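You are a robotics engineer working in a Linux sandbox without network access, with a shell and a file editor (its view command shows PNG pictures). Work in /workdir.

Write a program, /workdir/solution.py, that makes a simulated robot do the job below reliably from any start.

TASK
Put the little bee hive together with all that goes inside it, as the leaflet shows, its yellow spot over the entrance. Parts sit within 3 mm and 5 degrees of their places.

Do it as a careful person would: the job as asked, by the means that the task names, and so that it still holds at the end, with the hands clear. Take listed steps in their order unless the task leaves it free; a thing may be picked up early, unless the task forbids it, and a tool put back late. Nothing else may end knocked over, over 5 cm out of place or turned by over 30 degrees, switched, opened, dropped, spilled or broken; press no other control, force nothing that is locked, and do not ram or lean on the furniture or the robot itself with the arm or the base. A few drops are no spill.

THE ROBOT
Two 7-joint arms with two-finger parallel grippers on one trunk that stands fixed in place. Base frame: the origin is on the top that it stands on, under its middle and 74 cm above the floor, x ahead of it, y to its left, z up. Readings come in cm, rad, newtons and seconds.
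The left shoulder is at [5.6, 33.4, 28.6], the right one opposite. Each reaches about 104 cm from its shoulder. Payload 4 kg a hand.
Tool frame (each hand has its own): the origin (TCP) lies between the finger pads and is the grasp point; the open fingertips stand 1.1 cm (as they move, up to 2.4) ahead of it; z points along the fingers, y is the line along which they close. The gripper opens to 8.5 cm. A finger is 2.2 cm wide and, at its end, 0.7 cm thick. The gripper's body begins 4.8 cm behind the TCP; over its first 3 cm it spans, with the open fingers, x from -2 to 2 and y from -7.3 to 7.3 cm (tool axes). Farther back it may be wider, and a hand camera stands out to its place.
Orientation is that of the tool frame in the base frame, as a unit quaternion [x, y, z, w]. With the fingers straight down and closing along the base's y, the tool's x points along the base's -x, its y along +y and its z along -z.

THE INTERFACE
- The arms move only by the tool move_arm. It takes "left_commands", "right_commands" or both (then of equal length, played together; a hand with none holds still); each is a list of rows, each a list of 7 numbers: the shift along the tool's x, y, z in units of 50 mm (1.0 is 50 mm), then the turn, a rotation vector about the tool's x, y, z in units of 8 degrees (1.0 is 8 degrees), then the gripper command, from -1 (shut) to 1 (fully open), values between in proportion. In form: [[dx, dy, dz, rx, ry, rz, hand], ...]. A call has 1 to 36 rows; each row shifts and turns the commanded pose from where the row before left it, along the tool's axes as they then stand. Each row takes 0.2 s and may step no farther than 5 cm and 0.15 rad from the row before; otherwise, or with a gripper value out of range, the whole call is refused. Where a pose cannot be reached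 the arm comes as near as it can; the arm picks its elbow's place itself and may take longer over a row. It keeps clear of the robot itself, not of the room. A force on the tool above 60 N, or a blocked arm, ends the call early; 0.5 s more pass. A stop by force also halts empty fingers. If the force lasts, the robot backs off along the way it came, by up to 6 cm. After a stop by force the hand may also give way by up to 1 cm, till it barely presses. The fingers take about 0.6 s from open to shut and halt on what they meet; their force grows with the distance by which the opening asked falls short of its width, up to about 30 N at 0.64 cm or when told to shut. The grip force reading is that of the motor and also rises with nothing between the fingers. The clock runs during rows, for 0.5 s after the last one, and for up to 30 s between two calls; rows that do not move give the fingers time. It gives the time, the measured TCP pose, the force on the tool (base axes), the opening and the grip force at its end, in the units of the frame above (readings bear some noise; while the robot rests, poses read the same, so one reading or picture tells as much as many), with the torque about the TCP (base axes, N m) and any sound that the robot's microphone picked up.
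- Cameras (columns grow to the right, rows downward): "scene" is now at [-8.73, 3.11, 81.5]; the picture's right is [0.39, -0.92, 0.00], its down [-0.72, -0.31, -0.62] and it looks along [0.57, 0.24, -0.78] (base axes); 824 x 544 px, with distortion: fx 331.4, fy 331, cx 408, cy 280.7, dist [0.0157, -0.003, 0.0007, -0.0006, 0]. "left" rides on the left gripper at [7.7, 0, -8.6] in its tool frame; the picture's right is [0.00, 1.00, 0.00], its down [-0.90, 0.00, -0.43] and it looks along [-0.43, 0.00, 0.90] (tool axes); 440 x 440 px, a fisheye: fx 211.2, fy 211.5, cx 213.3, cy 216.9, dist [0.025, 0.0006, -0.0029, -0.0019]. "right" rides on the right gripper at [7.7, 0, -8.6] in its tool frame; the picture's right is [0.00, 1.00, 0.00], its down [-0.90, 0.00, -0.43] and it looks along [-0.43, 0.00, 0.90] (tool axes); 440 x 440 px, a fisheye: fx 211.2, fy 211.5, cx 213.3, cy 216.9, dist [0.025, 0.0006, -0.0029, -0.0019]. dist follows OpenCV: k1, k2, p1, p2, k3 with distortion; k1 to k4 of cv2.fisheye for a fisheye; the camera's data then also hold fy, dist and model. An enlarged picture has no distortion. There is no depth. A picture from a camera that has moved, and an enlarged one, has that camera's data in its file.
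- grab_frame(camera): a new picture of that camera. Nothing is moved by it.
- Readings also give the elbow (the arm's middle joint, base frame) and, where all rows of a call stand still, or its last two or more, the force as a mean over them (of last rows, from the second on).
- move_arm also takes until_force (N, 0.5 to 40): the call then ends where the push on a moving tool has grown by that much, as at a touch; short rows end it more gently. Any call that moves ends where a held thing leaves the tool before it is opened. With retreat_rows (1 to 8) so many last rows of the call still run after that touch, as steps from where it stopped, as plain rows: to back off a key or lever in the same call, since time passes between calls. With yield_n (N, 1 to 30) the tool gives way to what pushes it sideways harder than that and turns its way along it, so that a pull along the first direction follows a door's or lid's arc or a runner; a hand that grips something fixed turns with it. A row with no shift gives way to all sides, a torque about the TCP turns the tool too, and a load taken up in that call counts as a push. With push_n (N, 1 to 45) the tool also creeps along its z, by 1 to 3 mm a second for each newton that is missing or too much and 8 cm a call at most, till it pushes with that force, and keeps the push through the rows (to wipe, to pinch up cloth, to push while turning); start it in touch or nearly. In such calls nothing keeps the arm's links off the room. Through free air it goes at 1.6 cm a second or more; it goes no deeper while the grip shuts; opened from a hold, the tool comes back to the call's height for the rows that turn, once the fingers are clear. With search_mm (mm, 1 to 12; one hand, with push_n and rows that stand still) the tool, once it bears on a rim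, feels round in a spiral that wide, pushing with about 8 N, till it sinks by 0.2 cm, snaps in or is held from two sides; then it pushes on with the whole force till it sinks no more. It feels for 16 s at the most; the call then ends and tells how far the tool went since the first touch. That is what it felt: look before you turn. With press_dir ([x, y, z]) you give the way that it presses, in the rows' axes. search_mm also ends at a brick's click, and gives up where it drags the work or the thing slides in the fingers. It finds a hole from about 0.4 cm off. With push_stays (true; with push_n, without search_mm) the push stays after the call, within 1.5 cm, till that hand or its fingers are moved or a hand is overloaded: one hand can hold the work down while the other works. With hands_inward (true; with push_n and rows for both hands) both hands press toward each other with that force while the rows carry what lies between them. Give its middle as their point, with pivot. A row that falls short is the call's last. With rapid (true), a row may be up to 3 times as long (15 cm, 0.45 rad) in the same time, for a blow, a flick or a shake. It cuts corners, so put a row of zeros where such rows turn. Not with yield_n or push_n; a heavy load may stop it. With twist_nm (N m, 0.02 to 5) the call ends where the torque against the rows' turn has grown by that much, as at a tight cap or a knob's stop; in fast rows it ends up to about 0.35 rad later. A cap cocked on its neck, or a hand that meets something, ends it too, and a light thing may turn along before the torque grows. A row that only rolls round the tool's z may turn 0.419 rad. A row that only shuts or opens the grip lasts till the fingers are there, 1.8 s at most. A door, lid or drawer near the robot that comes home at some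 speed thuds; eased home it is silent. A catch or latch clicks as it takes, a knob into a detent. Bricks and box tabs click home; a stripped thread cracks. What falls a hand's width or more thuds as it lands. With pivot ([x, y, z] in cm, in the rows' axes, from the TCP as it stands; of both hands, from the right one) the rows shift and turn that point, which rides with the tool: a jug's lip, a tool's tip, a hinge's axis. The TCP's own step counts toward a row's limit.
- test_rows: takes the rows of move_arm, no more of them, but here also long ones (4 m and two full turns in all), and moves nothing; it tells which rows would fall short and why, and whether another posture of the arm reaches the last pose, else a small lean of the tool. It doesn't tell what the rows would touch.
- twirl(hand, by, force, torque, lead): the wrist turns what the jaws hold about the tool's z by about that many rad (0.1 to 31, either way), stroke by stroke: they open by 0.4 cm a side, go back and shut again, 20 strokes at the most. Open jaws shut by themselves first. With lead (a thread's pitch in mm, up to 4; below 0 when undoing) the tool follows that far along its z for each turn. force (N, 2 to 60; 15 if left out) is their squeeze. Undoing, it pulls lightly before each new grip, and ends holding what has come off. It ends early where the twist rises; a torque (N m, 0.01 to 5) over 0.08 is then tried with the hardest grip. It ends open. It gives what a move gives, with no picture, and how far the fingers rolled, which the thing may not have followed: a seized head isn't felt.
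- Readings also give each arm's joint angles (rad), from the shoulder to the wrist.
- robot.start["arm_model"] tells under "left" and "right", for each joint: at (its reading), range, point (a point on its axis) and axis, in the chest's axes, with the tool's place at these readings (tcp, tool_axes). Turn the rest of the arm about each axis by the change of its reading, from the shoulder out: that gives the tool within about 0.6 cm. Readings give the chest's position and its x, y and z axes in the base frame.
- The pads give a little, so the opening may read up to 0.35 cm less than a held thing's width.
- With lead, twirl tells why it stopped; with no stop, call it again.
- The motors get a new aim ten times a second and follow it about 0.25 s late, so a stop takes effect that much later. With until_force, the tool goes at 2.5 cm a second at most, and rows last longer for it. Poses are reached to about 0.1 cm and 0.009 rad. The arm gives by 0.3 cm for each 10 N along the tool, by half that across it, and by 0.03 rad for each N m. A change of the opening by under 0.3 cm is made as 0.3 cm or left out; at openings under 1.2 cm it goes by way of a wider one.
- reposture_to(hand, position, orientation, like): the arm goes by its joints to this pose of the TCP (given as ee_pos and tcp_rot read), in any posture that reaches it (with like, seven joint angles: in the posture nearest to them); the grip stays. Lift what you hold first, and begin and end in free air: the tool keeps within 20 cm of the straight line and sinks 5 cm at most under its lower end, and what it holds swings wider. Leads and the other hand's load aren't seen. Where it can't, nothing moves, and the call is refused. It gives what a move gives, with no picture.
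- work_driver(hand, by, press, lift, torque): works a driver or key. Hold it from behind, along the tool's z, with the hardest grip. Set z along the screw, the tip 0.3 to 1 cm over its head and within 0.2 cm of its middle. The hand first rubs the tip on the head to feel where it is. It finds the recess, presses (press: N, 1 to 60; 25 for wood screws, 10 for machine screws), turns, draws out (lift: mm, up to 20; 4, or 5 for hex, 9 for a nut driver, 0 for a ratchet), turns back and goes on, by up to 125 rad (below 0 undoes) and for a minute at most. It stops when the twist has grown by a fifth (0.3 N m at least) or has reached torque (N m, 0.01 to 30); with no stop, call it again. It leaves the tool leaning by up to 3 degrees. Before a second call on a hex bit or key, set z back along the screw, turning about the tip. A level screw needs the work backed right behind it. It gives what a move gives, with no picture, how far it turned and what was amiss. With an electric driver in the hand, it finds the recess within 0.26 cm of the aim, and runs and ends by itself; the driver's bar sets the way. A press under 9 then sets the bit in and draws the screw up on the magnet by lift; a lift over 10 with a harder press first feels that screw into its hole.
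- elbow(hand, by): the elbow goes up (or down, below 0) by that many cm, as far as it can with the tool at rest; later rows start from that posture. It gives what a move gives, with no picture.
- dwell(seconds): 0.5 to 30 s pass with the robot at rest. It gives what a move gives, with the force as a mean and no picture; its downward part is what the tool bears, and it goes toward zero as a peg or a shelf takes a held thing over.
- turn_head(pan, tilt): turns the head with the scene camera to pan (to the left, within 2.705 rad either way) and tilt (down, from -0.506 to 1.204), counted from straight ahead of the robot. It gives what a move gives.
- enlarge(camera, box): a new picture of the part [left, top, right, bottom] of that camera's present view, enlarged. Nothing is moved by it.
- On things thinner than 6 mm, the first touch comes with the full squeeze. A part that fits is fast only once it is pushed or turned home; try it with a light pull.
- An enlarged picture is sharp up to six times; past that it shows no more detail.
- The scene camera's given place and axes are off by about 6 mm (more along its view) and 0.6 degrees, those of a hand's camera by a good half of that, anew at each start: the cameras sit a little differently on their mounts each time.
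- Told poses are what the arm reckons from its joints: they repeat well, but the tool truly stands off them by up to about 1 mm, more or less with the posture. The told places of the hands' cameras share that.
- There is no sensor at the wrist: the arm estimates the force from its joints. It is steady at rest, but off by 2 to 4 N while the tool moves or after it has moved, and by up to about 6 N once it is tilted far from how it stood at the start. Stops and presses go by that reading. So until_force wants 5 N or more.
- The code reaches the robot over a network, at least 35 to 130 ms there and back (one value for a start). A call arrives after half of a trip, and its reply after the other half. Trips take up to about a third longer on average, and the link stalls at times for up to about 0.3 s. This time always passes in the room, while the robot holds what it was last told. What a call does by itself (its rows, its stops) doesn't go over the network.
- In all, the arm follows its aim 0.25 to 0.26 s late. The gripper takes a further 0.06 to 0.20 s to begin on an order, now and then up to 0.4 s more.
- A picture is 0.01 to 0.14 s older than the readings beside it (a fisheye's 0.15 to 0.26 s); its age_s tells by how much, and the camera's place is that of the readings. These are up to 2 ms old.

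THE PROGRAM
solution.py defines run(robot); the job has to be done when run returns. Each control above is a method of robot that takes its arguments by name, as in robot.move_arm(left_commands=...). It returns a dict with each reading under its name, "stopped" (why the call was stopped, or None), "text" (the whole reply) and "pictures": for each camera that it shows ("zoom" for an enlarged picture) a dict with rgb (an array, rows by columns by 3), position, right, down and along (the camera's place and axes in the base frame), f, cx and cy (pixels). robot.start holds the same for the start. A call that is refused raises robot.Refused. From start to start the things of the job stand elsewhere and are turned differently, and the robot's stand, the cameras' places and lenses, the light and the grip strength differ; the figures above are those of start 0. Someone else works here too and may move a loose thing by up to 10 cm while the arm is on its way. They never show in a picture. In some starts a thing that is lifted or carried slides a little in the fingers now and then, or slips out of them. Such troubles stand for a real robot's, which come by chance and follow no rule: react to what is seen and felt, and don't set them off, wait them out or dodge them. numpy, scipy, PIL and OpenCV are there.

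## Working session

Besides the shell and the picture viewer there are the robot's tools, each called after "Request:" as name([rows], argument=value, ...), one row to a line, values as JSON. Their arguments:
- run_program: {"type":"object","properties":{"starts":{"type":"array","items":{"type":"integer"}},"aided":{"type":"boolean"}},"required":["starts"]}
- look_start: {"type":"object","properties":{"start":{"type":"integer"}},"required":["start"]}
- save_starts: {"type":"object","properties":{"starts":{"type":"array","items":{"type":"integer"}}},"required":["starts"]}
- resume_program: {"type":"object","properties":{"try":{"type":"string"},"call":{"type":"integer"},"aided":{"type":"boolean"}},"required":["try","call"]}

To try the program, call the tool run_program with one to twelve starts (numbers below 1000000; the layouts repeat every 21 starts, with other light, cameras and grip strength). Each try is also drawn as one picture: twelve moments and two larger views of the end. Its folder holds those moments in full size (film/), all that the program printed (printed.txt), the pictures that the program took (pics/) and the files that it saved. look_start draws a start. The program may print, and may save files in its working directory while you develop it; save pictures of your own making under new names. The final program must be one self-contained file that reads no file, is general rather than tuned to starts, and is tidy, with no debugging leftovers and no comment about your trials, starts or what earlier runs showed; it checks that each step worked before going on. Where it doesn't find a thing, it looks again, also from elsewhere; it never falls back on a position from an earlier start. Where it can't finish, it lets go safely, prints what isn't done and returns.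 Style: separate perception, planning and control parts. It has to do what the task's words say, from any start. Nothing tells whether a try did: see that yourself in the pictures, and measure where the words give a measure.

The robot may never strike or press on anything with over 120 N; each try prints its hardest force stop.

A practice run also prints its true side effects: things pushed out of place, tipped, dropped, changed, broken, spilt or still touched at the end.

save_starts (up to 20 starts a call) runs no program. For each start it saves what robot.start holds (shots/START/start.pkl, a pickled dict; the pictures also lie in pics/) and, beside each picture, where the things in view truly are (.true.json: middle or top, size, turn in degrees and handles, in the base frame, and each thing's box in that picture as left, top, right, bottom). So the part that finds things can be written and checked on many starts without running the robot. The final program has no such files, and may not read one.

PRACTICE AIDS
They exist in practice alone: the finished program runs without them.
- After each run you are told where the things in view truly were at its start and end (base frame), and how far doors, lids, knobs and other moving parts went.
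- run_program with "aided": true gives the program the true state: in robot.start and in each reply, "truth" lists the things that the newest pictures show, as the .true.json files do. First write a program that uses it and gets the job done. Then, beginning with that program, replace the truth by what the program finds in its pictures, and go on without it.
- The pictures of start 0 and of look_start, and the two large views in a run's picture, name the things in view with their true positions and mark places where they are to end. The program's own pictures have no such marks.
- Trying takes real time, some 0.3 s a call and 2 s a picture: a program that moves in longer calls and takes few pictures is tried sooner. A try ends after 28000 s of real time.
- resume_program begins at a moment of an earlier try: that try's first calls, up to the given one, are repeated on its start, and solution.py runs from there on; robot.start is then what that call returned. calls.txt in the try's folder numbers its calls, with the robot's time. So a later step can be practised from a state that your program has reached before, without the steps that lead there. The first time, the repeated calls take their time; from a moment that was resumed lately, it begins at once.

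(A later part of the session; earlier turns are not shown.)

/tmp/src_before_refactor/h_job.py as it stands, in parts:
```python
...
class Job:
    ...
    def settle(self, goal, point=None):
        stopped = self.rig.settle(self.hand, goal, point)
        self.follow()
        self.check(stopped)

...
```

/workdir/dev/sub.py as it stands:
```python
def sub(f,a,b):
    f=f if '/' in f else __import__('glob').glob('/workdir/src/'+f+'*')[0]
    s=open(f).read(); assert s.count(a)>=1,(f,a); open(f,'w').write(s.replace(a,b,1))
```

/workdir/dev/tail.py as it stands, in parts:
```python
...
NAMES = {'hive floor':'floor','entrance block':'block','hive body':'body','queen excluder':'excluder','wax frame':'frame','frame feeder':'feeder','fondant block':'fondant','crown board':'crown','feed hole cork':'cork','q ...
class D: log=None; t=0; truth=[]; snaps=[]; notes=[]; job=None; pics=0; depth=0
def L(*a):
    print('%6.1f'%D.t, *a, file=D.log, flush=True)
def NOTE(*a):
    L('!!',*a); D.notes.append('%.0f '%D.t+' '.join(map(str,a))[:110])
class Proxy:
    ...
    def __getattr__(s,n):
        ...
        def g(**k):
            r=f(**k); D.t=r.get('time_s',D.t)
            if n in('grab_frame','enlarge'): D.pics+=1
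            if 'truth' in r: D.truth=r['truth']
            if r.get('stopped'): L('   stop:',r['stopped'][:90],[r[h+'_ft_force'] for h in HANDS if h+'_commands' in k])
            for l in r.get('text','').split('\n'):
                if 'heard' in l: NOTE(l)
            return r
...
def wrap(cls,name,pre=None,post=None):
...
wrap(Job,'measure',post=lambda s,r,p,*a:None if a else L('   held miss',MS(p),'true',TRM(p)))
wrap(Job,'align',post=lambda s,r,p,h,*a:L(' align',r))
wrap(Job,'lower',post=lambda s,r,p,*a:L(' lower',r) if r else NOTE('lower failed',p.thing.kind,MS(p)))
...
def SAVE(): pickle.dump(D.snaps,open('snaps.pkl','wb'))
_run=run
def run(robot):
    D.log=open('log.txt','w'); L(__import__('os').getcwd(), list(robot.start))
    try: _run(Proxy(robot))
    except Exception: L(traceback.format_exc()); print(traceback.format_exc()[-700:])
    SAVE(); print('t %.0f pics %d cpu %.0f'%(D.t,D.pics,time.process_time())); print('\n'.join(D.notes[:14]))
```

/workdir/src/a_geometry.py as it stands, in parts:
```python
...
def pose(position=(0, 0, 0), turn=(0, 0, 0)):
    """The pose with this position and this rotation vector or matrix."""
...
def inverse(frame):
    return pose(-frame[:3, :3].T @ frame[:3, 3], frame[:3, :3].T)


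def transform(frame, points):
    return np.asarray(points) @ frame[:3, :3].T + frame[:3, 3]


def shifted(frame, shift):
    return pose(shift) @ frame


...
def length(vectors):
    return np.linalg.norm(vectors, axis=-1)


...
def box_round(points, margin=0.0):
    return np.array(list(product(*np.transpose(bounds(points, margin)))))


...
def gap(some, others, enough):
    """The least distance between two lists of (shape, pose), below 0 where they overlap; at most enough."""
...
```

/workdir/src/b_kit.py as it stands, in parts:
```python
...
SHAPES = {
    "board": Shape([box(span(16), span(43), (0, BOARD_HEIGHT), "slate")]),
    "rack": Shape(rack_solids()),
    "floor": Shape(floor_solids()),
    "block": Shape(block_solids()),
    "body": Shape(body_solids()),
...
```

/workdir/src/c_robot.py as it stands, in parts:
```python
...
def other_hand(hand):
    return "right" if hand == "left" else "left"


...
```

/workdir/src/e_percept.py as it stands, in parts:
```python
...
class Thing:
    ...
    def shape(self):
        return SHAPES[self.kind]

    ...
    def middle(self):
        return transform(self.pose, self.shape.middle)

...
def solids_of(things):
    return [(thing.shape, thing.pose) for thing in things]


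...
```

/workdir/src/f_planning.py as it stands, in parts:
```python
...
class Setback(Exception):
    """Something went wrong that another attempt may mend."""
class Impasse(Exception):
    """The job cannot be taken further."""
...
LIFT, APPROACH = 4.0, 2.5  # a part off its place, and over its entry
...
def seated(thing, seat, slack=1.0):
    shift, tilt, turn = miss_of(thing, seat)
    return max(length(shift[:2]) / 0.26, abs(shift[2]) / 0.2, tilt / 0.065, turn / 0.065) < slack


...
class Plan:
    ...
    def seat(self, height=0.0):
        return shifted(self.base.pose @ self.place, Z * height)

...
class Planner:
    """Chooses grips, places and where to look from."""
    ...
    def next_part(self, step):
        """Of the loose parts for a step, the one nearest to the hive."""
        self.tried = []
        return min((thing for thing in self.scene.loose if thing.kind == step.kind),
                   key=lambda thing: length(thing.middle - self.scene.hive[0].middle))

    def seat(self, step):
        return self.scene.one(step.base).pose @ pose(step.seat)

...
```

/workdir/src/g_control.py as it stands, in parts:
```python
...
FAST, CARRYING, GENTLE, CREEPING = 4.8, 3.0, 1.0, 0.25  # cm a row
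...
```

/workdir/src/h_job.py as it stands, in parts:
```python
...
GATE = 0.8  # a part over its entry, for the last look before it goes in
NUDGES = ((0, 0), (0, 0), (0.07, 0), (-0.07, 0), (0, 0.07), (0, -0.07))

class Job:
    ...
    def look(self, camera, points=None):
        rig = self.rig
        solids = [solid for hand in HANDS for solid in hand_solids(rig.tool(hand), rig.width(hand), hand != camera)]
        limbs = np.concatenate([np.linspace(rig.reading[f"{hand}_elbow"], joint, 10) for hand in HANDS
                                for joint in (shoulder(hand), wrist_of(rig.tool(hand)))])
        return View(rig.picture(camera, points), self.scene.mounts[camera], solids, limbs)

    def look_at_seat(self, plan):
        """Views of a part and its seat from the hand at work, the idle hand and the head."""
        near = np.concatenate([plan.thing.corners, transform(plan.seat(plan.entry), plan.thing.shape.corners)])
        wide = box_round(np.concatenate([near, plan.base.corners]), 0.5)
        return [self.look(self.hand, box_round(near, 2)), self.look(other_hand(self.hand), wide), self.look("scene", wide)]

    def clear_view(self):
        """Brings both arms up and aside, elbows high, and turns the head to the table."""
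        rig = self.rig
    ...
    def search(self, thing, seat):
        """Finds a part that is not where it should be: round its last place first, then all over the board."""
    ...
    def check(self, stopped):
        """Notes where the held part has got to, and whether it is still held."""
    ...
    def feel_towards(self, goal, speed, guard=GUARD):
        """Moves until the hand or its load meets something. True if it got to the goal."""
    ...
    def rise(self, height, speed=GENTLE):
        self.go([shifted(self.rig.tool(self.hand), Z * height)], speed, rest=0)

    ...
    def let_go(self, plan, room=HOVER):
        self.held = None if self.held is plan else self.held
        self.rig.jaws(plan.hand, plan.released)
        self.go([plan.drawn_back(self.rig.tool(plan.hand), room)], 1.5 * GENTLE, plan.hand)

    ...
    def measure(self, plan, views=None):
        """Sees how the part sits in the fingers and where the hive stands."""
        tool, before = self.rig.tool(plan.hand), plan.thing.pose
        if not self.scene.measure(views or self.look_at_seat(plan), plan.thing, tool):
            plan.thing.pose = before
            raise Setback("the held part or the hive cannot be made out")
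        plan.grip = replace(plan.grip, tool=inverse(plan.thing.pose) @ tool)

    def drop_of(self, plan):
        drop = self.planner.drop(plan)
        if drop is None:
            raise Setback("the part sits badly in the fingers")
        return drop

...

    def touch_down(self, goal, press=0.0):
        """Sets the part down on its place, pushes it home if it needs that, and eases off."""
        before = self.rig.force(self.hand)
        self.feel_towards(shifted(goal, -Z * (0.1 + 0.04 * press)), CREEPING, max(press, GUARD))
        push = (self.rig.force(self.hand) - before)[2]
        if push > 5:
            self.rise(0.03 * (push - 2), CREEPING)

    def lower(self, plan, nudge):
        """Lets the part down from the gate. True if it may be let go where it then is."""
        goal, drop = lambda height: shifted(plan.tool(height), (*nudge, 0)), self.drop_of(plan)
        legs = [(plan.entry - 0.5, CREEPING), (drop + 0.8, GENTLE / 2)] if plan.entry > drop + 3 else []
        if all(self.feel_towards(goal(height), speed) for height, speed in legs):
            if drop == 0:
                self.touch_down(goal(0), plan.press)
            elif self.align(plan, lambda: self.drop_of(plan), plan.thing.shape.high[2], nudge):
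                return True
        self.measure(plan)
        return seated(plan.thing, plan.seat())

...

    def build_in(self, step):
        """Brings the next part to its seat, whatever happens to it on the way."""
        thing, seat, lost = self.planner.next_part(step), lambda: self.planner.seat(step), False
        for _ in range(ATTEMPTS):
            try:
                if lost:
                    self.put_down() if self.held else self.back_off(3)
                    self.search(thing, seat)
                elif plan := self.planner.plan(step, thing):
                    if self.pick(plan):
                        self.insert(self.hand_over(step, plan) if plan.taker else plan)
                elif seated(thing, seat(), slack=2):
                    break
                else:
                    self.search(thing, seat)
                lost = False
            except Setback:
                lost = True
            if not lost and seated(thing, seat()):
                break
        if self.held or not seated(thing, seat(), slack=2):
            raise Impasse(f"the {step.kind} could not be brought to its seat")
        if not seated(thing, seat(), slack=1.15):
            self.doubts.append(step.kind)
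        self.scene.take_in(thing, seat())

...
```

View /tmp/m.png

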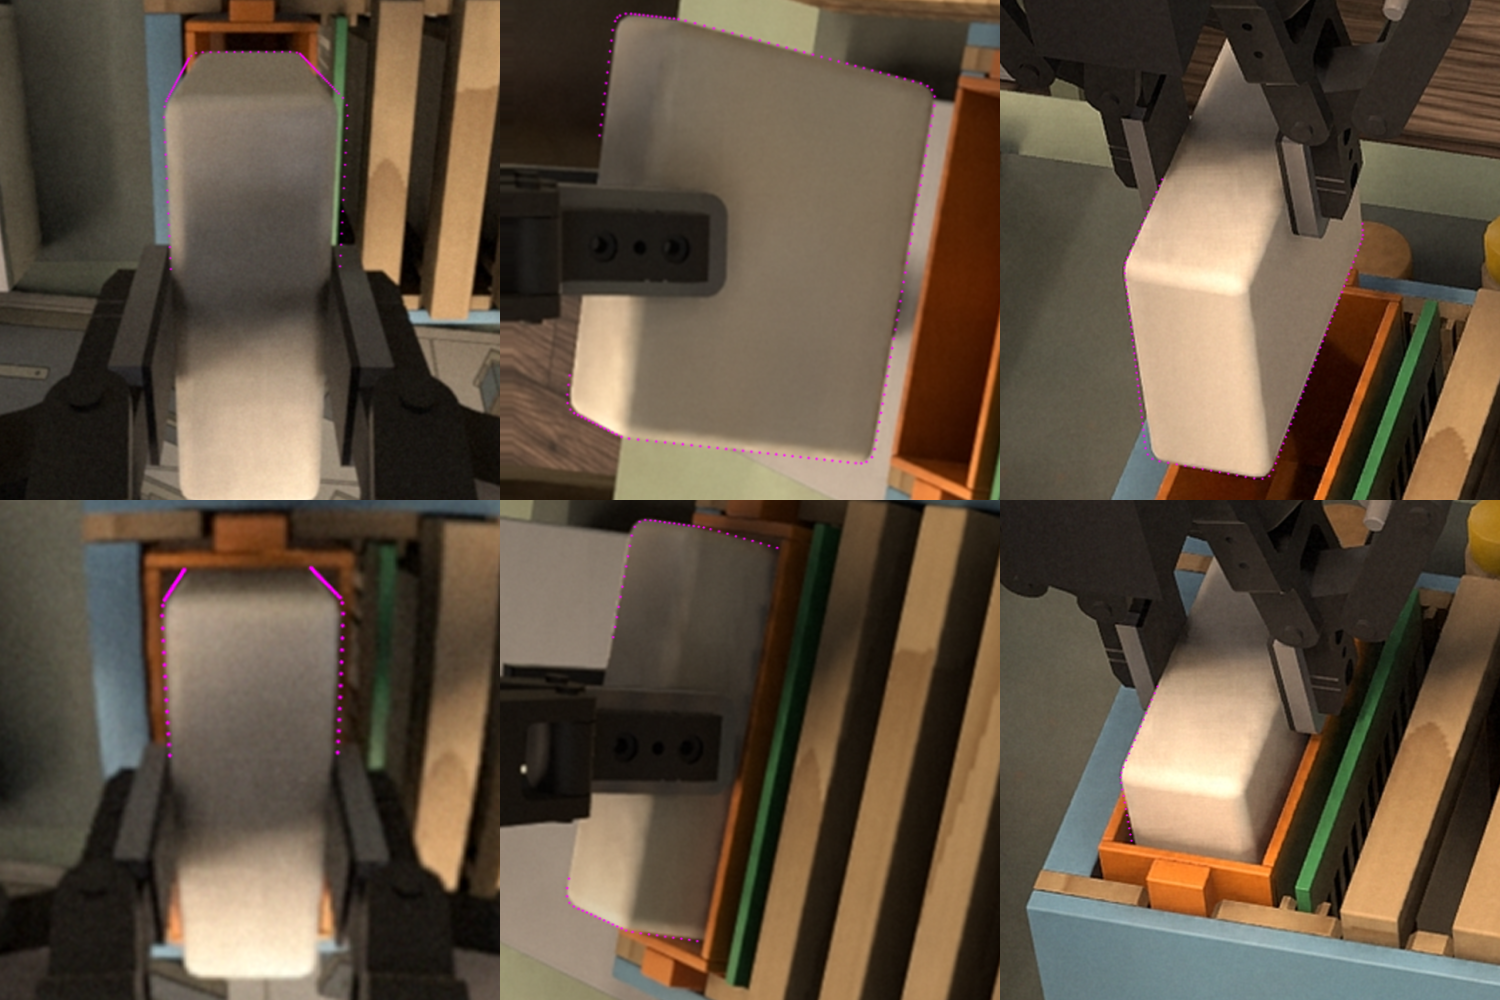

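```bash
cd /workdir && python3 - <<'E'
exec(open('/workdir/dev/sub.py').read())
sub('h','''        wide = box_round(np.concatenate([near, plan.base.corners]), 0.5)
        return [self.look(self.hand, box_round(near, 2)), self.look(other_hand(self.hand), wide), self.look("scene", wide)]
''','''        return [self.look(self.hand, box_round(near, 2)),
                self.look(other_hand(self.hand), box_round(np.concatenate([near, plan.base.corners]), 0.5)),
                self.look("scene", box_round(np.concatenate([near, self.scene.hive[0].corners]), 0.5))]
''')
s=open('src/h_job.py').read()
a=s.index('    def drop_of(self, plan):');b=s.index('    def touch_down(')
s=s[:a]+'''    def settle(self, goal, point):
        stopped = self.rig.settle(self.hand, goal, point)
        self.check(stopped)
        return not stopped

    def align(self, plan):
        """Brings the part upright to the gate, right over its entry. False if it can't."""
        gate = plan.entry + GATE
        for _ in range(4):
            if not self.feel_towards(plan.tool(gate), GENTLE / 2):
                return False
            self.measure(plan)
            miss = plan.thing.corners - transform(plan.seat(gate), plan.thing.shape.corners)
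            if length(miss * (1, 1, 0.5)).max() < 0.3:
                return self.settle(plan.tool(gate), plan.seat(gate)[:3, 3])
        return False

    def centre(self, plan, height):
        """Lowers the part in its guides and brings its top right over the seat. False if it doesn't hang there."""
        tool, top = plan.tool(height), Z * plan.thing.shape.high[2]
        if not self.feel_towards(tool, GENTLE / 2):
            return False
        self.measure(plan)
        point = transform(tool @ inverse(plan.grip.tool), top)
        miss = (transform(plan.seat(), top) - point) * (1, 1, 0)
        return seated(plan.thing, plan.seat(height), slack=2.5) and self.settle(shifted(tool, miss), point + miss)

'''+s[b:]
a=s.index('    def lower(self, plan, nudge):');b=s.index('    def build_in(')
s=s[:a]+'''    def lower(self, plan):
        """Lets the part down from the gate. True if it may be let go where it then is."""
        drop = self.planner.drop(plan)
        if drop is None:
            raise Setback("the part sits badly in the fingers")
        legs = [(plan.entry - 0.5, CREEPING), (drop + 0.8, GENTLE / 2)] if plan.entry > drop + 3 else []
        if all(self.feel_towards(plan.tool(height), speed) for height, speed in legs):
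            if drop == 0:
                self.touch_down(plan.tool(), plan.press)
            elif self.centre(plan, drop):
                return True
        self.measure(plan)
        return seated(plan.thing, plan.seat())

    def insert(self, plan):
        """Takes the held part to the hive, lets it into its seat and sees how it sits there."""
        self.carry(plan.tool(plan.entry + APPROACH))
        self.measure(plan)
        place = plan.place
        for nudge in NUDGES:
            plan.place = shifted(place, nudge)
            if self.align(plan) and self.lower(plan):
                break
            self.rise(max(plan.seat(plan.entry + GATE + 0.5)[2, 3] - plan.thing.pose[2, 3], 0.5))
        else:
            raise Setback("the part does not go in")
        self.let_go(plan)
        plan.thing.pose = plan.seat()
        if not self.scene.measure(self.look_at_seat(plan), plan.thing):
            raise Setback("the part is not at its seat")

'''+s[b:]
s=s.replace('NUDGES = ((0, 0), (0, 0), (0.07, 0), (-0.07, 0), (0, 0.07), (0, -0.07))','NUDGES = 0.08 * np.array([0 * X, -X, X, 0 * X, -Y, Y])  # off the seat, for one try after another')
open('src/h_job.py','w').write(s)
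t='/workdir/dev/tail.py'
sub(t,"wrap(Job,'align',post=lambda s,r,p,h,*a:L(' align',r))","wrap(Job,'align',post=lambda s,r,p:L(' align',r))\nwrap(Job,'centre',post=lambda s,r,p,h:L(' centre',r))")
sub(t,"            r=f(**k); D.t","""            if n=='move_arm' and D.armed and not k.get('until_force'):
                key=D.job.hand+'_commands';rows=[list(x) for x in k[key]];D.armed=False
                c=int(D.rs.uniform(.05,1)*len(rows));shut=rows[0][6];op=min(1,2*(D.job.held.grip.width+1.5)/8.5-1)
                rows=rows[:c]+[x[:6]+[op] for x in rows[c:c+2]];rows=rows[:34]
                f(**{key:rows+[[0]*6+[op]]});r=f(**{key:[[0]*6+[shut]]});r['stopped']='the held thing left the tool (injected)'
                D.t=r['time_s'];NOTE('INJECT',D.job.held.thing.kind,c,'at',r[D.job.hand+'_ee_pos']);return r
            r=f(**k); D.t""")
sub(t,"class D: ","class D: armed=False; todo=0; noplan=0; ")
sub(t,"_run=run",'''import os,re
START=int(re.findall(r'start(\\d+)',os.getcwd())[-1]) if 'start' in os.getcwd() else 0
D.rs=np.random.default_rng(START)
if 1000<=START<9000:
    ATTEMPTS=10
    _carry,_build,_plan=Job.carry,Job.build_in,Planner.plan
    def carry(s,goal):
        D.armed=D.todo>0;D.todo-=1
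        try: _carry(s,goal)
        finally: D.armed=False
    def plan(s,*a):
        p=_plan(s,*a);D.noplan+=not p
        if D.noplan>1: raise Impasse('no plan twice')
        return p
    def build(s,st):
        D.todo=int(D.rs.uniform()<TORTURE.get(st.kind,0));D.noplan=0;n=len(s.scene.hive);th=s.planner.next_part(st)
        try: _build(s,st)
        except Impasse:
            NOTE('SKIP',st.kind)
            if st.kind in('body','feeder','crown') or s.held or gap(solids_of([th]),solids_of(s.scene.hive),1)<.3 and th.middle[2]>8: raise
            if st.kind=='frame': th.kind='wasted';SHAPES['wasted']=SHAPES['frame']
    Job.carry,Job.build_in,Planner.plan=carry,build,plan
    TORTURE=dict(block=1,body=.5,excluder=.5,frame=.4,feeder=1,fondant=1,crown=1,cork=1,plug=1,roof=1)
_run=run''')
sub(t,"L(__import__('os').getcwd(), list(robot.start))","")
sub(t,"print('\\n'.join(D.notes[:14]))","print('\\n'.join([n for n in D.notes if not re.search('heard|slipped out|SHORT',n)][:(40 if START>=1000 else 12)]))")
E
python3 dev/lint.py; dev/mk.sh dev/tail.py; grep -n "INJECT" -B5 -A2 dev/tail.py | head -20; python3 dev/plan1.py | tail -14
```

```text
undefined []
unused []
unused attrs []
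unknown attrs ['vertices', 'default_rng', 'equations', 'start', 'move_arm', 'reposture_to', 'turn_head', 'Refused', 'simplices', 'neighbors', 'points', 'enlarge', 'grab_frame']
long lines [342, 1450] lines 1999
17-            if n=='move_arm' and D.armed and not k.get('until_force'):
18-                key=D.job.hand+'_commands';rows=[list(x) for x in k[key]];D.armed=False
19-                c=int(D.rs.uniform(.05,1)*len(rows));shut=rows[0][6];op=min(1,2*(D.job.held.grip.width+1.5)/8.5-1)
20-                rows=rows[:c]+[x[:6]+[op] for x in rows[c:c+2]];rows=rows[:34]
21-                f(**{key:rows+[[0]*6+[op]]});r=f(**{key:[[0]*6+[shut]]});r['stopped']='the held thing left the tool (injected)'
22:                D.t=r['time_s'];NOTE('INJECT',D.job.held.thing.kind,c,'at',r[D.job.hand+'_ee_pos']);return r
23-            r=f(**k); D.t=r.get('time_s',D.t)
24-            if n in('grab_frame','enlarge'): D.pics+=1
(58, 18, 0)
 block    left  True lean [  0.  -0. -90.] -> [  0.  -0. -90.] at [0.  0.  2.7] open 3.20 drop 0.0 z [34, 10, 7] [9, 9, 9] wr 68 t 0.2 0.1 
 body     right True lean [  0.  -0. -90.] -> [  0.  -0. -90.] at [-5.8  0.   9.3] open 3.20 drop 0.0 z [34, 17, 16] [17, 17, 16] wr 68 t 0.2 0.1 
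 excluder right True lean [  0. -23.   0.] -> [  0. -23.   0.] at [-0.6  0.  12.4] open 2.40 drop 0.0 z [21, 21, 18] [29, 29, 28] wr 70 t 0.2 0.1 
 frame    right True lean [  0. -15.   0.] -> [  0. -15.   0.] at [-0.5  0.  11.1] open 3.40 drop 1.6 z [22, 22, 16] [28, 28, 27] wr 71 t 0.2 0.1 
 frame    right True lean [  0. -15.   0.] -> [  0. -15.   0.] at [-0.5  0.  11.1] open 3.40 drop 1.1 z [22, 22, 16] [28, 28, 27] wr 69 t 0.2 0.2 
 frame    right True lean [ 0. -8.  0.] -> [ 0. -8.  0.] at [-0.2  0.  11. ] open 3.40 drop 1.1 z [22, 22, 16] [28, 28, 27] wr 70 t 0.2 0.2 
 frame    right True lean [ 0. -0.  0.] -> [ 0. -0.  0.] at [ 0.   0.  10.9] open 3.40 drop 1.2 z [22, 22, 16] [28, 28, 27] wr 71 t 0.3 0.2 
 feeder   left  True lean [ 0. -0.  0.] -> [ 0. -0.  0.] at [0.  0.  8.2] open 6.20 drop 1.5 z [34, 15, 13] [25, 25, 25] wr 67 t 0.1 0.1 
 fondant  left  True lean [ 0. -8.  0.] -> [ 0. -8.  0.] at [-0.2  0.   7.4] open 5.20 drop 2.4 z [22, 22, 13] [24, 24, 24] wr 69 t 0.3 0.2 
 crown    left  True lean [  0.  -0. -90.] -> [  0.  -0. -90.] at [-6.1  0.   4.5] open 2.60 drop 0.0 z [22, 22, 10] [21, 21, 21] wr 62 t 0.2 0.2 
 cork     left  True lean [ 0. -0.  0.] -> [ 0. -0.  0.] at [0.  0.  3.3] open 4.60 drop 0.0 z [24, 24, 8] [23, 23, 21] wr 69 t 0.6 0.2 
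 plug     left  True lean [ 0. -0.  0.] -> [ 0. -0.  0.] at [0.  0.  5.1] open 4.20 drop 0.0 z [25, 25, 10] [25, 25, 23] wr 70 t 0.6 0.2 
 roof     left  True lean [  0.  -0. -90.] -> [  0.  -0. -90.] at [0.  0.  7.9] open 3.76 drop 0.0 z [24, 24, 13] [28, 28, 28] wr 57 t 0.2 0.2 
```

Request:
run_program(starts=[1008,1010,1013,1016], aided=true)

```text
start 1008: the program ran to its end; ended at 1125 s after 550 calls; force stops 0; side effects: none; picture: runs/015_start1008/film.png
truly, at the start (base frame, cm): entrance block middle [74.5, 8.5, 1.6], turned 90.0 degrees; hive body middle [54.5, -14.0, 5.9], turned 90.0 degrees; wax frame middle [71.5, -26.0, 6.0], turned 90.0 degrees; wax frame middle [71.5, -21.0, 6.0], turned 90.0 degrees; wax frame middle [71.5, -16.0, 6.0], turned 90.0 degrees; wax frame middle [71.5, -11.0, 6.0], turned 90.0 degrees; queen excluder middle [71.5, -6.0, 7.0], turned 90.0 degrees; frame feeder middle [72.0, 29.0, 4.7], turned 90.0 degrees; fondant block middle [73.0, 0.5, 4.3], turned 90.0 degrees; crown board middle [72.0, 45.0, 2.8], turned 90.0 degrees; queen cell plug middle [74.5, 17.0, 3.0], turned 90.0 degrees; feed hole cork middle [74.5, 22.2, 2.0], turned 90.0 degrees; hive roof middle [55.0, 42.0, 4.5], turned 90.0 degrees; hive leaflet middle [34.7, 21.7, 13.3], turned 90.0 degrees; hive floor middle [58.2, 13.0, 2.7], turned 90.0 degrees; hive board middle [63.0, 13.0, 1.8], turned 90.0 degrees
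truly, at the end (base frame, cm): hive body middle [57.0, 13.1, 8.5], turned 89.0 degrees; hive roof middle [56.9, 13.0, 16.3], turned 90.0 degrees; hive leaflet middle [34.7, 21.7, 13.3], turned 90.0 degrees; hive floor middle [58.3, 13.0, 2.7], turned 90.0 degrees; hive board middle [63.0, 13.0, 1.8], turned 90.0 degrees
The hive is together.
t 1125 pics 272 cpu 394
97 INJECT block 9 at [62.85, 9.17, 8.87]
110 found block [63.17  8.56  2.82] [   0.8   -0.  -179.1] rr [-0.03  0.06  0.02]
200 INJECT body 19 at [51.2, 13.06, 16.19]
212 found body [57.05 13.06  8.53] [-0.1  0.  -0.1] rr [-0.05  0.06  0.03]
270 lower failed excluder [ 0.06 -0.04  1.1 ] tilt 0.0 turn 0.4
353 INJECT frame 1 at [71.13, -16.01, 19.41]
371 found frame [ 71.44 -15.94   5.95] [-0.   0.   0.6] rr [ 0.04  0.06 -0.05]
450 INJECT frame 10 at [68.17, -14.77, 28.02]
460 found frame [ 69.77 -17.52   8.26] [  -0.    -0.2 -177.5] rr [ 0.07 -0.02 -0.14]
536 INJECT frame 6 at [71.13, -25.71, 27.96]
551 found frame [ 71.68 -24.22   5.94] [   0.1  -33.9 -176.6] rr [-0.02  0.08 -0.06]
638 INJECT feeder 17 at [56.87, 18.94, 24.75]
656 found feeder [56.87 18.95 10.62] [  0.   -0.1 179.7] rr [-0.03  0.05 -0.08]
700 INJECT fondant 20 at [56.24, 18.89, 24.47]
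710 found fondant [57.13 18.93 10.64] [ -1.   -3.4 179.8] rr [-0.07  0.13 -0.06]
754 INJECT crown 9 at [63.92, 41.03, 21.39]
773 found crown [70.06 43.31  2.75] [-0.   0.   0.6] rr [-0.04  0.01 -0.05]
848 INJECT cork 17 at [56.59, 18.04, 23.29]
866 found cork [57.29 18.12 16.06] [  32.8    1.6 -171.4] rr [-0.01  0.02  0.06]
943 INJECT plug 15 at [58.42, 10.88, 25.4]
953 found plug [57.1   9.72 16.13] [  91.5   20.9 -128.5] rr [-0.1   0.02  0.03]
1034 INJECT roof 10 at [55.16, 38.87, 27.71]
1054 found roof [55.07 40.82  4.5 ] [0.  0.  0.1] rr [-0.03  0.02 -0.  ]

start 1010: the program ran to its end; ended at 678 s after 348 calls; force stops 0; side effects: none; picture: runs/015_start1010/film.png
truly, at the start (base frame, cm): entrance block middle [69.5, 13.5, 1.6], turned 90.0 degrees; hive body middle [49.5, -9.0, 5.9], turned 90.0 degrees; wax frame middle [66.5, -21.0, 6.0], turned 90.0 degrees; wax frame middle [66.5, -16.0, 6.0], turned 90.0 degrees; wax frame middle [66.5, -11.0, 6.0], turned 90.0 degrees; wax frame middle [66.5, -6.0, 6.0], turned 90.0 degrees; queen excluder middle [66.5, -1.0, 7.0], turned 90.0 degrees; frame feeder middle [67.0, 34.0, 4.7], turned 90.0 degrees; fondant block middle [68.0, 5.5, 4.3], turned 90.0 degrees; crown board middle [67.0, 50.0, 2.8], turned 90.0 degrees; queen cell plug middle [69.5, 22.0, 3.0], turned 90.0 degrees; feed hole cork middle [69.5, 27.2, 2.0], turned 90.0 degrees; hive roof middle [50.0, 47.0, 4.5], turned 90.0 degrees; hive leaflet middle [28.2, 25.1, 13.3], turned 93.0 degrees; hive floor middle [53.3, 18.0, 2.7], turned 90.0 degrees; hive board middle [58.0, 18.0, 1.8], turned 90.0 degrees
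truly, at the end (base frame, cm): hive body middle [52.0, 18.0, 8.5], turned 90.0 degrees; wax frame middle [52.0, 11.2, 9.4], turned 89.0 degrees; wax frame middle [52.0, 13.9, 9.4], turned 89.0 degrees; wax frame middle [52.0, 16.7, 9.4], turned 89.0 degrees; wax frame middle [52.0, 19.3, 9.4], turned 89.0 degrees; queen excluder middle [52.1, 21.1, 8.2], turned 90.0 degrees; frame feeder middle [56.5, 31.7, 4.7], turned 87.0 degrees; fondant block middle [68.0, 5.5, 4.3], turned 90.0 degrees; crown board middle [67.0, 50.0, 2.8], turned 90.0 degrees; queen cell plug middle [69.5, 22.0, 3.0], turned 90.0 degrees; feed hole cork middle [69.5, 27.2, 2.0], turned 90.0 degrees; hive roof middle [50.0, 47.0, 4.5], turned 90.0 degrees; hive leaflet middle [28.2, 25.1, 13.3], turned 93.0 degrees; hive floor middle [53.3, 18.0, 2.7], turned 90.0 degrees; hive board middle [58.0, 18.0, 1.8], turned 90.0 degrees
Stopped: no plan twice. Not in place: feeder, fondant, crown, cork, plug, roof.
t 678 pics 181 cpu 222
104 INJECT block 6 at [57.87, 13.62, 9.11]
117 found block [59.26 13.9   2.76] [-0.6 -2.2  1. ] rr [ 0.06 -0.1  -0.04]
250 lower failed excluder [0.02 0.16 1.03] tilt 2.2 turn 0.1
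275 lower failed excluder [0.14 0.03 1.12] tilt 1.2 turn 0.0
296 Setback measure the held part or the hive cannot be made out
324 found excluder [71.11 -0.95  6.95] [  0.6 180.   -0. ] rr [ 0.01  0.05 -0.05]
393 handed over excluder
609 INJECT feeder 12 at [54.02, 25.33, 25.03]
626 found feeder [56.61 31.73  4.65] [ 0.  0. -3.] rr [ 0.11  0.03 -0.05]
626 no plan
653 found feeder [56.58 31.7   4.65] [ 0.  0. -3.] rr [ 0.08 -0.   -0.05]
653 no plan
653 Impasse build_in no plan twice
653 SKIP feeder

start 1013: the program ran to its end; ended at 381 s after 215 calls; force stops 0; side effects: none; picture: runs/015_start1013/film.png
truly, at the start (base frame, cm): entrance block middle [69.5, 8.5, 1.6], turned 90.0 degrees; hive body middle [49.5, -14.0, 5.9], turned 90.0 degrees; wax frame middle [66.5, -26.0, 6.0], turned 90.0 degrees; wax frame middle [66.5, -21.0, 6.0], turned 90.0 degrees; wax frame middle [66.5, -16.0, 6.0], turned 90.0 degrees; wax frame middle [66.5, -11.0, 6.0], turned 90.0 degrees; queen excluder middle [66.5, -6.0, 7.0], turned 90.0 degrees; frame feeder middle [67.0, 29.0, 4.7], turned 90.0 degrees; fondant block middle [68.0, 0.5, 4.3], turned 90.0 degrees; crown board middle [67.0, 45.0, 2.8], turned 90.0 degrees; queen cell plug middle [69.5, 17.0, 3.0], turned 90.0 degrees; feed hole cork middle [69.5, 22.2, 2.0], turned 90.0 degrees; hive roof middle [50.0, 42.0, 4.5], turned 90.0 degrees; hive leaflet middle [29.5, 23.2, 13.3], turned 95.0 degrees; hive floor middle [53.2, 13.0, 2.7], turned 90.0 degrees; hive board middle [58.0, 13.0, 1.8], turned 90.0 degrees
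truly, at the end (base frame, cm): entrance block middle [57.8, 8.5, 2.8], turned 90.0 degrees; hive body middle [52.0, 13.0, 8.5], turned 90.0 degrees; wax frame middle [66.5, -26.0, 6.0], turned 90.0 degrees; wax frame middle [66.5, -21.0, 6.0], turned 90.0 degrees; wax frame middle [66.5, -16.0, 6.0], turned 90.0 degrees; wax frame middle [66.5, -11.0, 6.0], turned 90.0 degrees; queen excluder middle [51.6, 12.2, 15.9], turned 85.0 degrees; frame feeder middle [67.0, 29.0, 4.7], turned 90.0 degrees; fondant block middle [68.0, 0.5, 4.3], turned 90.0 degrees; crown board middle [67.0, 45.0, 2.8], turned 90.0 degrees; queen cell plug middle [69.5, 17.0, 3.0], turned 90.0 degrees; feed hole cork middle [69.5, 22.2, 2.0], turned 90.0 degrees; hive roof middle [50.0, 42.0, 4.5], turned 90.0 degrees; jar of marmalade middle [9.0, 60.0, 17.0], turned -10.0 degrees
Stopped: the feeder could not be brought to its seat. Not in place: feeder, fondant, crown, cork, plug, roof.
The hands could not go back to their posts: there is no way for the hand.
t 380 pics 53 cpu 124
104 INJECT block 1 at [68.66, 8.42, 9.11]
117 found block [69.66  8.4   1.6 ] [ -0.    0.  179.9] rr [-0.04  0.    0.  ]
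247 INJECT excluder 17 at [52.33, 14.83, 29.25]
254 Setback search there is no way for the hand
257 Setback search there is no way for the hand
259 Setback search there is no way for the hand
261 Setback search there is no way for the hand
264 Setback search there is no way for the hand
266 Setback search there is no way for the hand
268 Setback search there is no way for the hand
270 Setback search there is no way for the hand
273 Setback search there is no way for the hand
273 Impasse build_in the excluder could not be brought to its seat
273 SKIP excluder
273 no plan
273 Setback search there is no way for the hand
278 Setback search there is no way for the hand
281 Setback search there is no way for the hand
283 Setback search there is no way for the hand
285 Setback search there is no way for the hand
287 Setback search there is no way for the hand
289 Setback search there is no way for the hand
292 Setback search there is no way for the hand
294 Setback search there is no way for the hand
296 Setback search there is no way for the hand
296 Impasse build_in the frame could not be brought to its seat
296 SKIP frame
296 no plan
296 Setback search there is no way for the hand
302 Setback search there is no way for the hand
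304 Setback search there is no way for the hand
306 Setback search there is no way for the hand
308 Setback search there is no way for the hand
310 Setback search there is no way for the hand
312 Setback search there is no way for the hand
314 Setback search there is no way for the hand
316 Setback search there is no way for the hand
318 Setback search there is no way for the hand
318 Impasse build_in the frame could not be brought to its seat
318 SKIP frame

start 1016: the program ran to its end; ended at 1234 s after 603 calls; force stops 0; side effects: none; picture: runs/015_start1016/film.png
truly, at the start (base frame, cm): entrance block middle [69.5, 8.5, 1.6], turned 90.0 degrees; hive body middle [49.5, -14.0, 5.9], turned 90.0 degrees; wax frame middle [66.5, -26.0, 6.0], turned 90.0 degrees; wax frame middle [66.5, -21.0, 6.0], turned 90.0 degrees; wax frame middle [66.5, -16.0, 6.0], turned 90.0 degrees; wax frame middle [66.5, -11.0, 6.0], turned 90.0 degrees; queen excluder middle [66.5, -6.0, 7.0], turned 90.0 degrees; frame feeder middle [67.0, 29.0, 4.7], turned 90.0 degrees; fondant block middle [68.0, 0.5, 4.3], turned 90.0 degrees; crown board middle [67.0, 45.0, 2.8], turned 90.0 degrees; queen cell plug middle [69.5, 17.0, 3.0], turned 90.0 degrees; feed hole cork middle [69.5, 22.2, 2.0], turned 90.0 degrees; hive roof middle [50.0, 42.0, 4.5], turned 90.0 degrees; hive leaflet middle [29.3, 21.5, 13.3], turned 90.0 degrees; hive floor middle [53.3, 13.0, 2.7], turned 90.0 degrees; hive board middle [58.0, 13.0, 1.8], turned 90.0 degrees
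truly, at the end (base frame, cm): hive body middle [52.0, 13.0, 8.5], turned 90.0 degrees; queen excluder middle [52.1, -4.9, 1.1], turned -180.0 degrees; hive roof middle [51.9, 13.1, 16.3], turned 90.0 degrees; hive leaflet middle [29.3, 21.5, 13.3], turned 90.0 degrees; hive floor middle [53.3, 13.0, 2.7], turned 90.0 degrees; hive board middle [58.0, 13.0, 1.8], turned 90.0 degrees
The hive is together.
t 1234 pics 295 cpu 422
94 INJECT block 5 at [58.63, 8.62, 9.01]
107 found block [65.87  8.81  1.5 ] [  0.3 -90.    0.3] rr [-0.03  0.11 -0.  ]
177 handed over block
230 INJECT body 13 at [45.88, 6.18, 17.11]
249 found body [51.19  0.62  8.01] [13.2  0.1 -0.5] rr [-0.01  0.02  0.01]
321 INJECT excluder 12 at [58.86, 5.1, 29.3]
339 found excluder [52.19 -4.94  1.1 ] [ 74.  -61.4 -61.4] rr [ 0.09 -0.04  0.  ]
339 no plan
367 found excluder [52.22 -4.91  1.1 ] [ 74.  -61.3 -61.3] rr [ 0.12 -0.01  0.  ]
367 no plan
367 Impasse build_in no plan twice
367 SKIP excluder
570 INJECT feeder 1 at [66.92, 28.99, 16.6]
584 found feeder [66.89 29.05  4.65] [   0.     0.  -179.9] rr [-0.11  0.15 -0.05]
665 INJECT fondant 13 at [56.89, 12.96, 24.4]
683 found fondant [69.46 11.54  4.3 ] [   0.    -0.  -170.6] rr [ 0.06 -0.06 -0.  ]
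747 unseated fondant [0.08 0.27 0.07] tilt 0.3 turn 0.1
747 no plan
774 INJECT crown 25 at [45.75, 13.02, 21.34]
788 found crown [51.45 13.15 15.85] [ 0.1 -4.3  0.9] rr [-0.05  0.05  0.05]
862 INJECT cork 16 at [52.19, 18.27, 23.2]
876 found cork [54.22 16.27 16.81] [ 68.9  69.3 -69.1] rr [-0.08  0.07  0.01]
939 Setback grasp the part is not between the fingers
985 found cork [54.22 16.23 16.79] [ 69.3  69.  -69.6] rr [-0.08  0.03 -0.01]
1052 handed over cork
1102 INJECT plug 20 at [51.79, 10.31, 22.89]
1112 found plug [51.77 10.22 14.68] [-1.1  0.2  0. ] rr [-0.03  0.02 -0.02]
1151 INJECT roof 2 at [49.92, 42.08, 17.85]
1163 found roof [49.66 41.94  4.5 ] [-0.   0.   0.7] rr [-0.14  0.04  0.  ]
```

```bash
cd /workdir; awk '/===== excluder/{f=1} /===== frame/{f=0} f' runs/015_start1010/log.txt | cut -c1-200 | grep -v "settle\|align\|refresh" | head -70; awk '/===== excluder/{f=1} /===== frame/{f=0} f' runs/015_start1008/log.txt | cut -c1-200 | grep -v "refresh" | sed -n '2p;10,32p'
```

```text
 209.5 ===== excluder
 209.5  plan right [ -0. -23.  -0.] [ -0. -23.  -0.] w 0.4 open 2.4
 209.5  > pick
 217.2   #22 confirm True excluder [66.48 -0.99  6.95] [-0.   0.  -0.3] moved [-0.03  0.01 -0.  ] ev 0.86 [0.95, 0.84]  true [66.5, -1.0, 7.0] y90.0 t0 err [-0.02  0.01 -0.05] cpu 0.7
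 222.6    feel True [-0.02  0.03  0.02] F [-1.6  0.7 -0.7]
 222.6   #23 confirm True excluder [66.5  -1.02  6.95] [-0.  -0.  -0.3] moved [ 0.02 -0.03 -0.  ] ev 0.79 [0.82, 0.78]  true [66.5, -1.0, 7.0] y90.0 t0 err [ 0.   -0.02 -0.05] cpu 0.7
 224.6  grasped 0.36 18.7 F [-1.5  0.6 -0.7]
 224.6  > carry
 226.0    feel True [0.03 0.   0.03] F [-1.4  1.3 -2.7]
 231.4   #24 measure True excluder [52.08 21.04 21.98] [ 0.3 -0.2 -0.3] moved [ 0.05  0.01 -0.05] ev 0.74 [0.71, 0.67, 0.82] hive 0.82 true [52.1, 21.0, 22.0] y90.0 t0 err [-0.02  0.04 -0.02] cpu 1.5
 231.4    held miss [ 0.07 -0.06 13.83] tilt 0.3 turn 0.0 true [ 0.09 -0.1  13.85]
 234.7    feel True [ 0.02  0.01 -0.04] F [-1.   0.  -2.1]
 234.7   #25 measure True excluder [52.08 21.15 20.32] [ 0.3 -0.1 -0.3] moved [0.03 0.01 0.01] ev 0.73 [0.79, 0.67, 0.81] hive 0.82 true [52.0, 21.1, 20.4] y90.0 t0 err [ 0.08  0.05 -0.08] cpu 1.4
 234.7    held miss [ 0.06  0.06 12.17] tilt 0.3 turn 0.0 true [-0.01 -0.   12.25]
 239.5    feel True [-0.02  0.02  0.02] F [-2.3  1.3 -0.4]
 246.3    feel True [ 0.05 -0.03  0.5 ] F [-1.2  0.7  4.6]
 248.4    stop: stopped in row 8 (right hand): the force on the tool changed by as much as was asked; the  [[-2.4, 0.0, -0.5]]
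 250.4    stop: stopped in row 7 (right hand): the force on the tool changed by as much as was asked; the  [[-2.5, -0.9, 0.2]]
 250.4    feel False [0.36 0.06 1.12] F [-2.5 -0.9  0.2]
 250.4   #26 measure True excluder [52.36 21.3   9.18] [ 1.1  1.9 -0.3] moved [-0.09  0.15 -0.  ] ev 0.63 [0.91, 0.63, 0.58] hive 0.65 true [52.1, 21.1, 9.3] y90.0 t3 err [ 0.26  0.2  -0.12] cpu 1.3
 250.4    held miss [0.02 0.16 1.03] tilt 2.2 turn 0.1 true [-0.01 -0.    0.95]
 250.4 !! lower failed excluder [0.02 0.16 1.03] tilt 2.2 turn 0.1
 257.7    feel True [ 0.07 -0.02  0.02] F [-1.   0.9 -1.3]
 257.7   #27 measure True excluder [52.15 21.   20.42] [-0.8  0.4 -0.4] moved [-0.16 -0.15  0.05] ev 0.74 [0.75, 0.67, 0.82] hive 0.82 true [52.1, 21.0, 20.5] y90.0 t1 err [ 0.05 -0.   -0.08] cpu 1.4
 257.7    held miss [ 0.33 -0.11 12.27] tilt 0.9 turn 0.2 true [ 0.28 -0.1  12.35]
 260.1    feel True [ 0.01 -0.05  0.05] F [-1.3  0.9 -1.7]
 260.1   #28 measure True excluder [51.83 21.04 20.41] [-0.3 -0.1 -0.4] moved [ 0.01 -0.    0.01] ev 0.73 [0.69, 0.67, 0.81] hive 0.82 true [51.8, 21.0, 20.4] y90.0 t1 err [0.03 0.04 0.01] cpu 1.4
 260.1    held miss [ 0.   -0.05 12.26] tilt 0.3 turn 0.3 true [-0.02 -0.1  12.25]
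 265.8    feel True [-0.05  0.    0.02] F [-1.8  1.6 -1. ]
 272.6    feel True [ 0.17 -0.03  0.45] F [-1.1  1.1  3.7]
 274.7    stop: stopped in row 7 (right hand): the force on the tool changed by as much as was asked; the  [[0.1, 0.7, -1.9]]
 274.7    feel False [ 0.3  -0.05  1.22] F [ 0.1  0.7 -1.9]
 274.7   #29 measure True excluder [52.19 21.15  9.27] [ 0.7  1.  -0.2] moved [-0.03  0.08 -0.01] ev 0.65 [0.92, 0.65, 0.62] hive 0.73 true [52.0, 21.1, 9.4] y90.0 t2 err [ 0.19  0.05 -0.13] cpu 1.3
 274.7    held miss [0.14 0.03 1.12] tilt 1.2 turn 0.0 true [ 0.08 -0.    1.15]
 274.7 !! lower failed excluder [0.14 0.03 1.12] tilt 1.2 turn 0.0
 281.5    feel True [-0.03  0.01  0.02] F [-2.2  1.2 -0.4]
 281.5   #30 measure True excluder [52.16 21.05 20.43] [-0.3 -0.8 -0.1] moved [-0.   -0.06  0.06] ev 0.75 [0.83, 0.68, 0.82] hive 0.82 true [52.1, 21.0, 20.5] y90.0 t1 err [ 0.06  0.05 -0.07] cpu 1.4
 281.5    held miss [ 0.18 -0.04 12.28] tilt 0.9 turn 0.1 true [ 0.12 -0.1  12.35]
 288.4    feel True [-0.03  0.02  0.43] F [-2.3  1.6  2.5]
 291.4    stop: stopped in row 12 (right hand): the force on the tool changed by as much as was asked; the [[-3.6, 2.3, 0.5]]
 293.7    stop: stopped in row 9 (right hand): the force on the tool changed by as much as was asked; the  [[-2.8, 1.1, 0.4]]
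 295.6    stop: stopped in row 7 (right hand): the force on the tool changed by as much as was asked; the  [[-3.5, 1.3, -1.0]]
 295.6    feel False [-0.07 -0.02  7.75] F [-3.5  1.3 -1. ]
 295.6   #31 measure False excluder [52.46 21.06 17.88] [ -0.1 -14.4  -0.4] moved [ 0.56 -0.01  1.18] ev 0.33 [0.71, 0.26, 0.3] hive 0.54 true [53.8, 21.1, 17.5] y90.0 t29 err [-1.34 -0.04  0.38] cpu 
 295.6 !! Setback measure the held part or the hive cannot be made out
 295.6  > put_down
 295.6  > carry
 299.3    feel True [ 0.07 -0.07 -0.  ] F [-1.5  2.1 -2.4]
 307.8    stop: stopped in row 12 (right hand): the force on the tool changed by as much as was asked; the [[-2.6, 1.5, -1.3]]
 309.1    stop: stopped in row 3 (right hand): the force on the tool changed by as much as was asked; the  [[-2.4, 1.7, -1.3]]
 309.1    feel False [0.01 0.   0.87] F [-2.4  1.7 -1.3]
 309.1  > let_go
 312.2  > search
 324.0   #32 recover True excluder [71.11 -0.95  6.95] [  0.6 180.   -0. ] moved [ 4.84 -0.04 -0.86] ev 0.71 [0.72, 0.78, 0.61, 0.82]  true [71.1, -1.0, 7.0] y90.0 t0 err [ 0.01  0.05 -0.05] cpu 19.6
 324.0 !! found excluder [71.11 -0.95  6.95] [  0.6 180.   -0. ] rr [ 0.01  0.05 -0.05]
 324.0  plan right [ -0. -15.  -0.] [ 79.  34. -84.] w 0.4 open 2.4 TAKER [58.41  3.86 27.01] [-76. -26. -55.] [ 0.  0. -0.]
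 324.0  > pick
 348.2   #34 confirm True excluder [71.13 -0.98  6.95] [  -0.6 -180.     0. ] moved [ 0.02 -0.03 -0.  ] ev 0.72 [0.9, 0.79, 0.7, 0.81]  true [71.1, -1.0, 7.0] y90.0 t0 err [ 0.03  0.02 -0.05] cpu 1.3
 354.6    feel True [-0.01 -0.01  0.02] F [-2.2  0.6  0.6]
 354.6   #35 confirm True excluder [71.09 -0.96  6.95] [  -0.7 -180.     0. ] moved [-0.04  0.01 -0.  ] ev 0.77 [0.85, 0.73]  true [71.1, -1.0, 7.0] y90.0 t0 err [-0.01  0.04 -0.05] cpu 0.8
 356.7  grasped 0.36 18.7 F [-2.1  0.6  0.6]
 356.7  > hand_over
 356.7  > carry
 358.0    feel True [ 0.03 -0.01 -0.03] F [-2.9  0.8 -1.3]
 372.4   #36 measure True excluder [55.07 10.12 23.99] [-56.5 -59.4 -45.5] moved [0.01 0.05 0.07] ev 0.70 [0.8, 0.63, 0.7] hive 0.80 true [55.1, 10.1, 24.0] y22.0 t100 err [-0.03  0.02 -0.01] cpu 1.4
 379.6    feel True [0.08 0.04 0.04] F [0.3 2.1 1. ]
 379.6   #37 confirm True excluder [55.17 10.03 23.89] [-56.3 -59.5 -45.5] moved [ 0.1  -0.09 -0.1 ] ev 0.68 [0.59, 0.69]  true [55.1, 10.1, 24.0] y22.0 t100 err [ 0.07 -0.07 -0.11] cpu 0.8
 381.6  grasped 0.36 18.5 F [-0.4  1.9  0.9]
 381.6  > let_go
 393.0 !! handed over excluder
 212.3  plan right [ -0. -23.  -0.] [ -0. -23.  -0.] w 0.4 open 2.4
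 251.3   #21 measure True excluder [57.16 16.2  22.04] [   0.3    0.2 -179.8] moved [0.1  0.03 0.05] ev 0.76 [0.72, 0.66, 0.89] hive 0.83 true [57.1, 16.2, 22.0] y90.0 t0 err [ 0.06 -0.    0.04] cpu 1
 251.3    held miss [-0.07 -0.06 13.89] tilt 0.3 turn 0.4 true [-0.01  0.1  13.85]
 254.8    feel True [ 0.04 -0.04  0.02] F [ 1.   0.6 -0.2]
 254.8   #22 measure True excluder [57.2  16.14 20.38] [ -0.2  -0.3 179.7] moved [0.05 0.03 0.01] ev 0.74 [0.81, 0.65, 0.84] hive 0.83 true [57.1, 16.1, 20.4] y90.0 t0 err [ 0.1   0.04 -0.02] cpu 1.4
 254.8    held miss [-0.09  0.   12.23] tilt 0.2 turn 0.1 true [-0.    0.   12.25]
 257.6    settle [-0.04 -0.05  0.01] 0.004
 257.6  align True
 259.8    feel True [-0.03  0.06 -0.02] F [ 0.1  2.2 -0.8]
 266.8    stop: stopped in row 31 (right hand): the force on the tool changed by as much as was asked; the [[-0.1, 1.1, 1.4]]
 267.8    feel True [-0.04  0.03  0.5 ] F [-2.5 -0.3  6.2]
 269.5    stop: stopped in row 6 (right hand): the force on the tool changed by as much as was asked; the  [[0.2, -0.3, -2.0]]
 269.5    feel False [-0.13  0.04  1.22] F [ 0.2 -0.3 -2. ]
 269.5   #23 measure True excluder [56.93 16.21  9.25] [  0.    0.  179.4] moved [-0.03  0.05 -0.02] ev 0.72 [0.89, 0.64, 0.83] hive 0.84 true [56.9, 16.1, 9.4] y90.0 t0 err [ 0.03  0.11 -0.15] cpu 1.
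 269.5    held miss [ 0.06 -0.04  1.1 ] tilt 0.0 turn 0.4 true [-0.1   0.    1.25]
 269.5 !! lower failed excluder [ 0.06 -0.04  1.1 ] tilt 0.0 turn 0.4
 276.6    feel True [-0.01 -0.06  0.02] F [ 1.4  1.1 -0.9]
 276.6   #24 measure True excluder [56.88 16.08 20.4 ] [  -0.4   -0.  -179.7] moved [-0.02 -0.05  0.03] ev 0.74 [0.75, 0.65, 0.85] hive 0.83 true [56.9, 16.1, 20.4] y90.0 t0 err [-0.02 -0.02  0.  ] cp
 276.6    held miss [ 0.02  0.04 12.25] tilt 0.2 turn 0.5 true [-0.02 -0.   12.25]
 280.4    settle [ 0.01 -0.02 -0.02] 0.009
 280.4  align True
 282.6    feel True [ 0.02  0.06 -0.02] F [ 1.1  0.3 -0.3]
 289.4    feel True [ 0.03 -0.03  0.05] F [0.3 0.8 1.2]
 291.2    feel True [-0.01 -0.01  0.12] F [-0.1  1.1  2.1]
```

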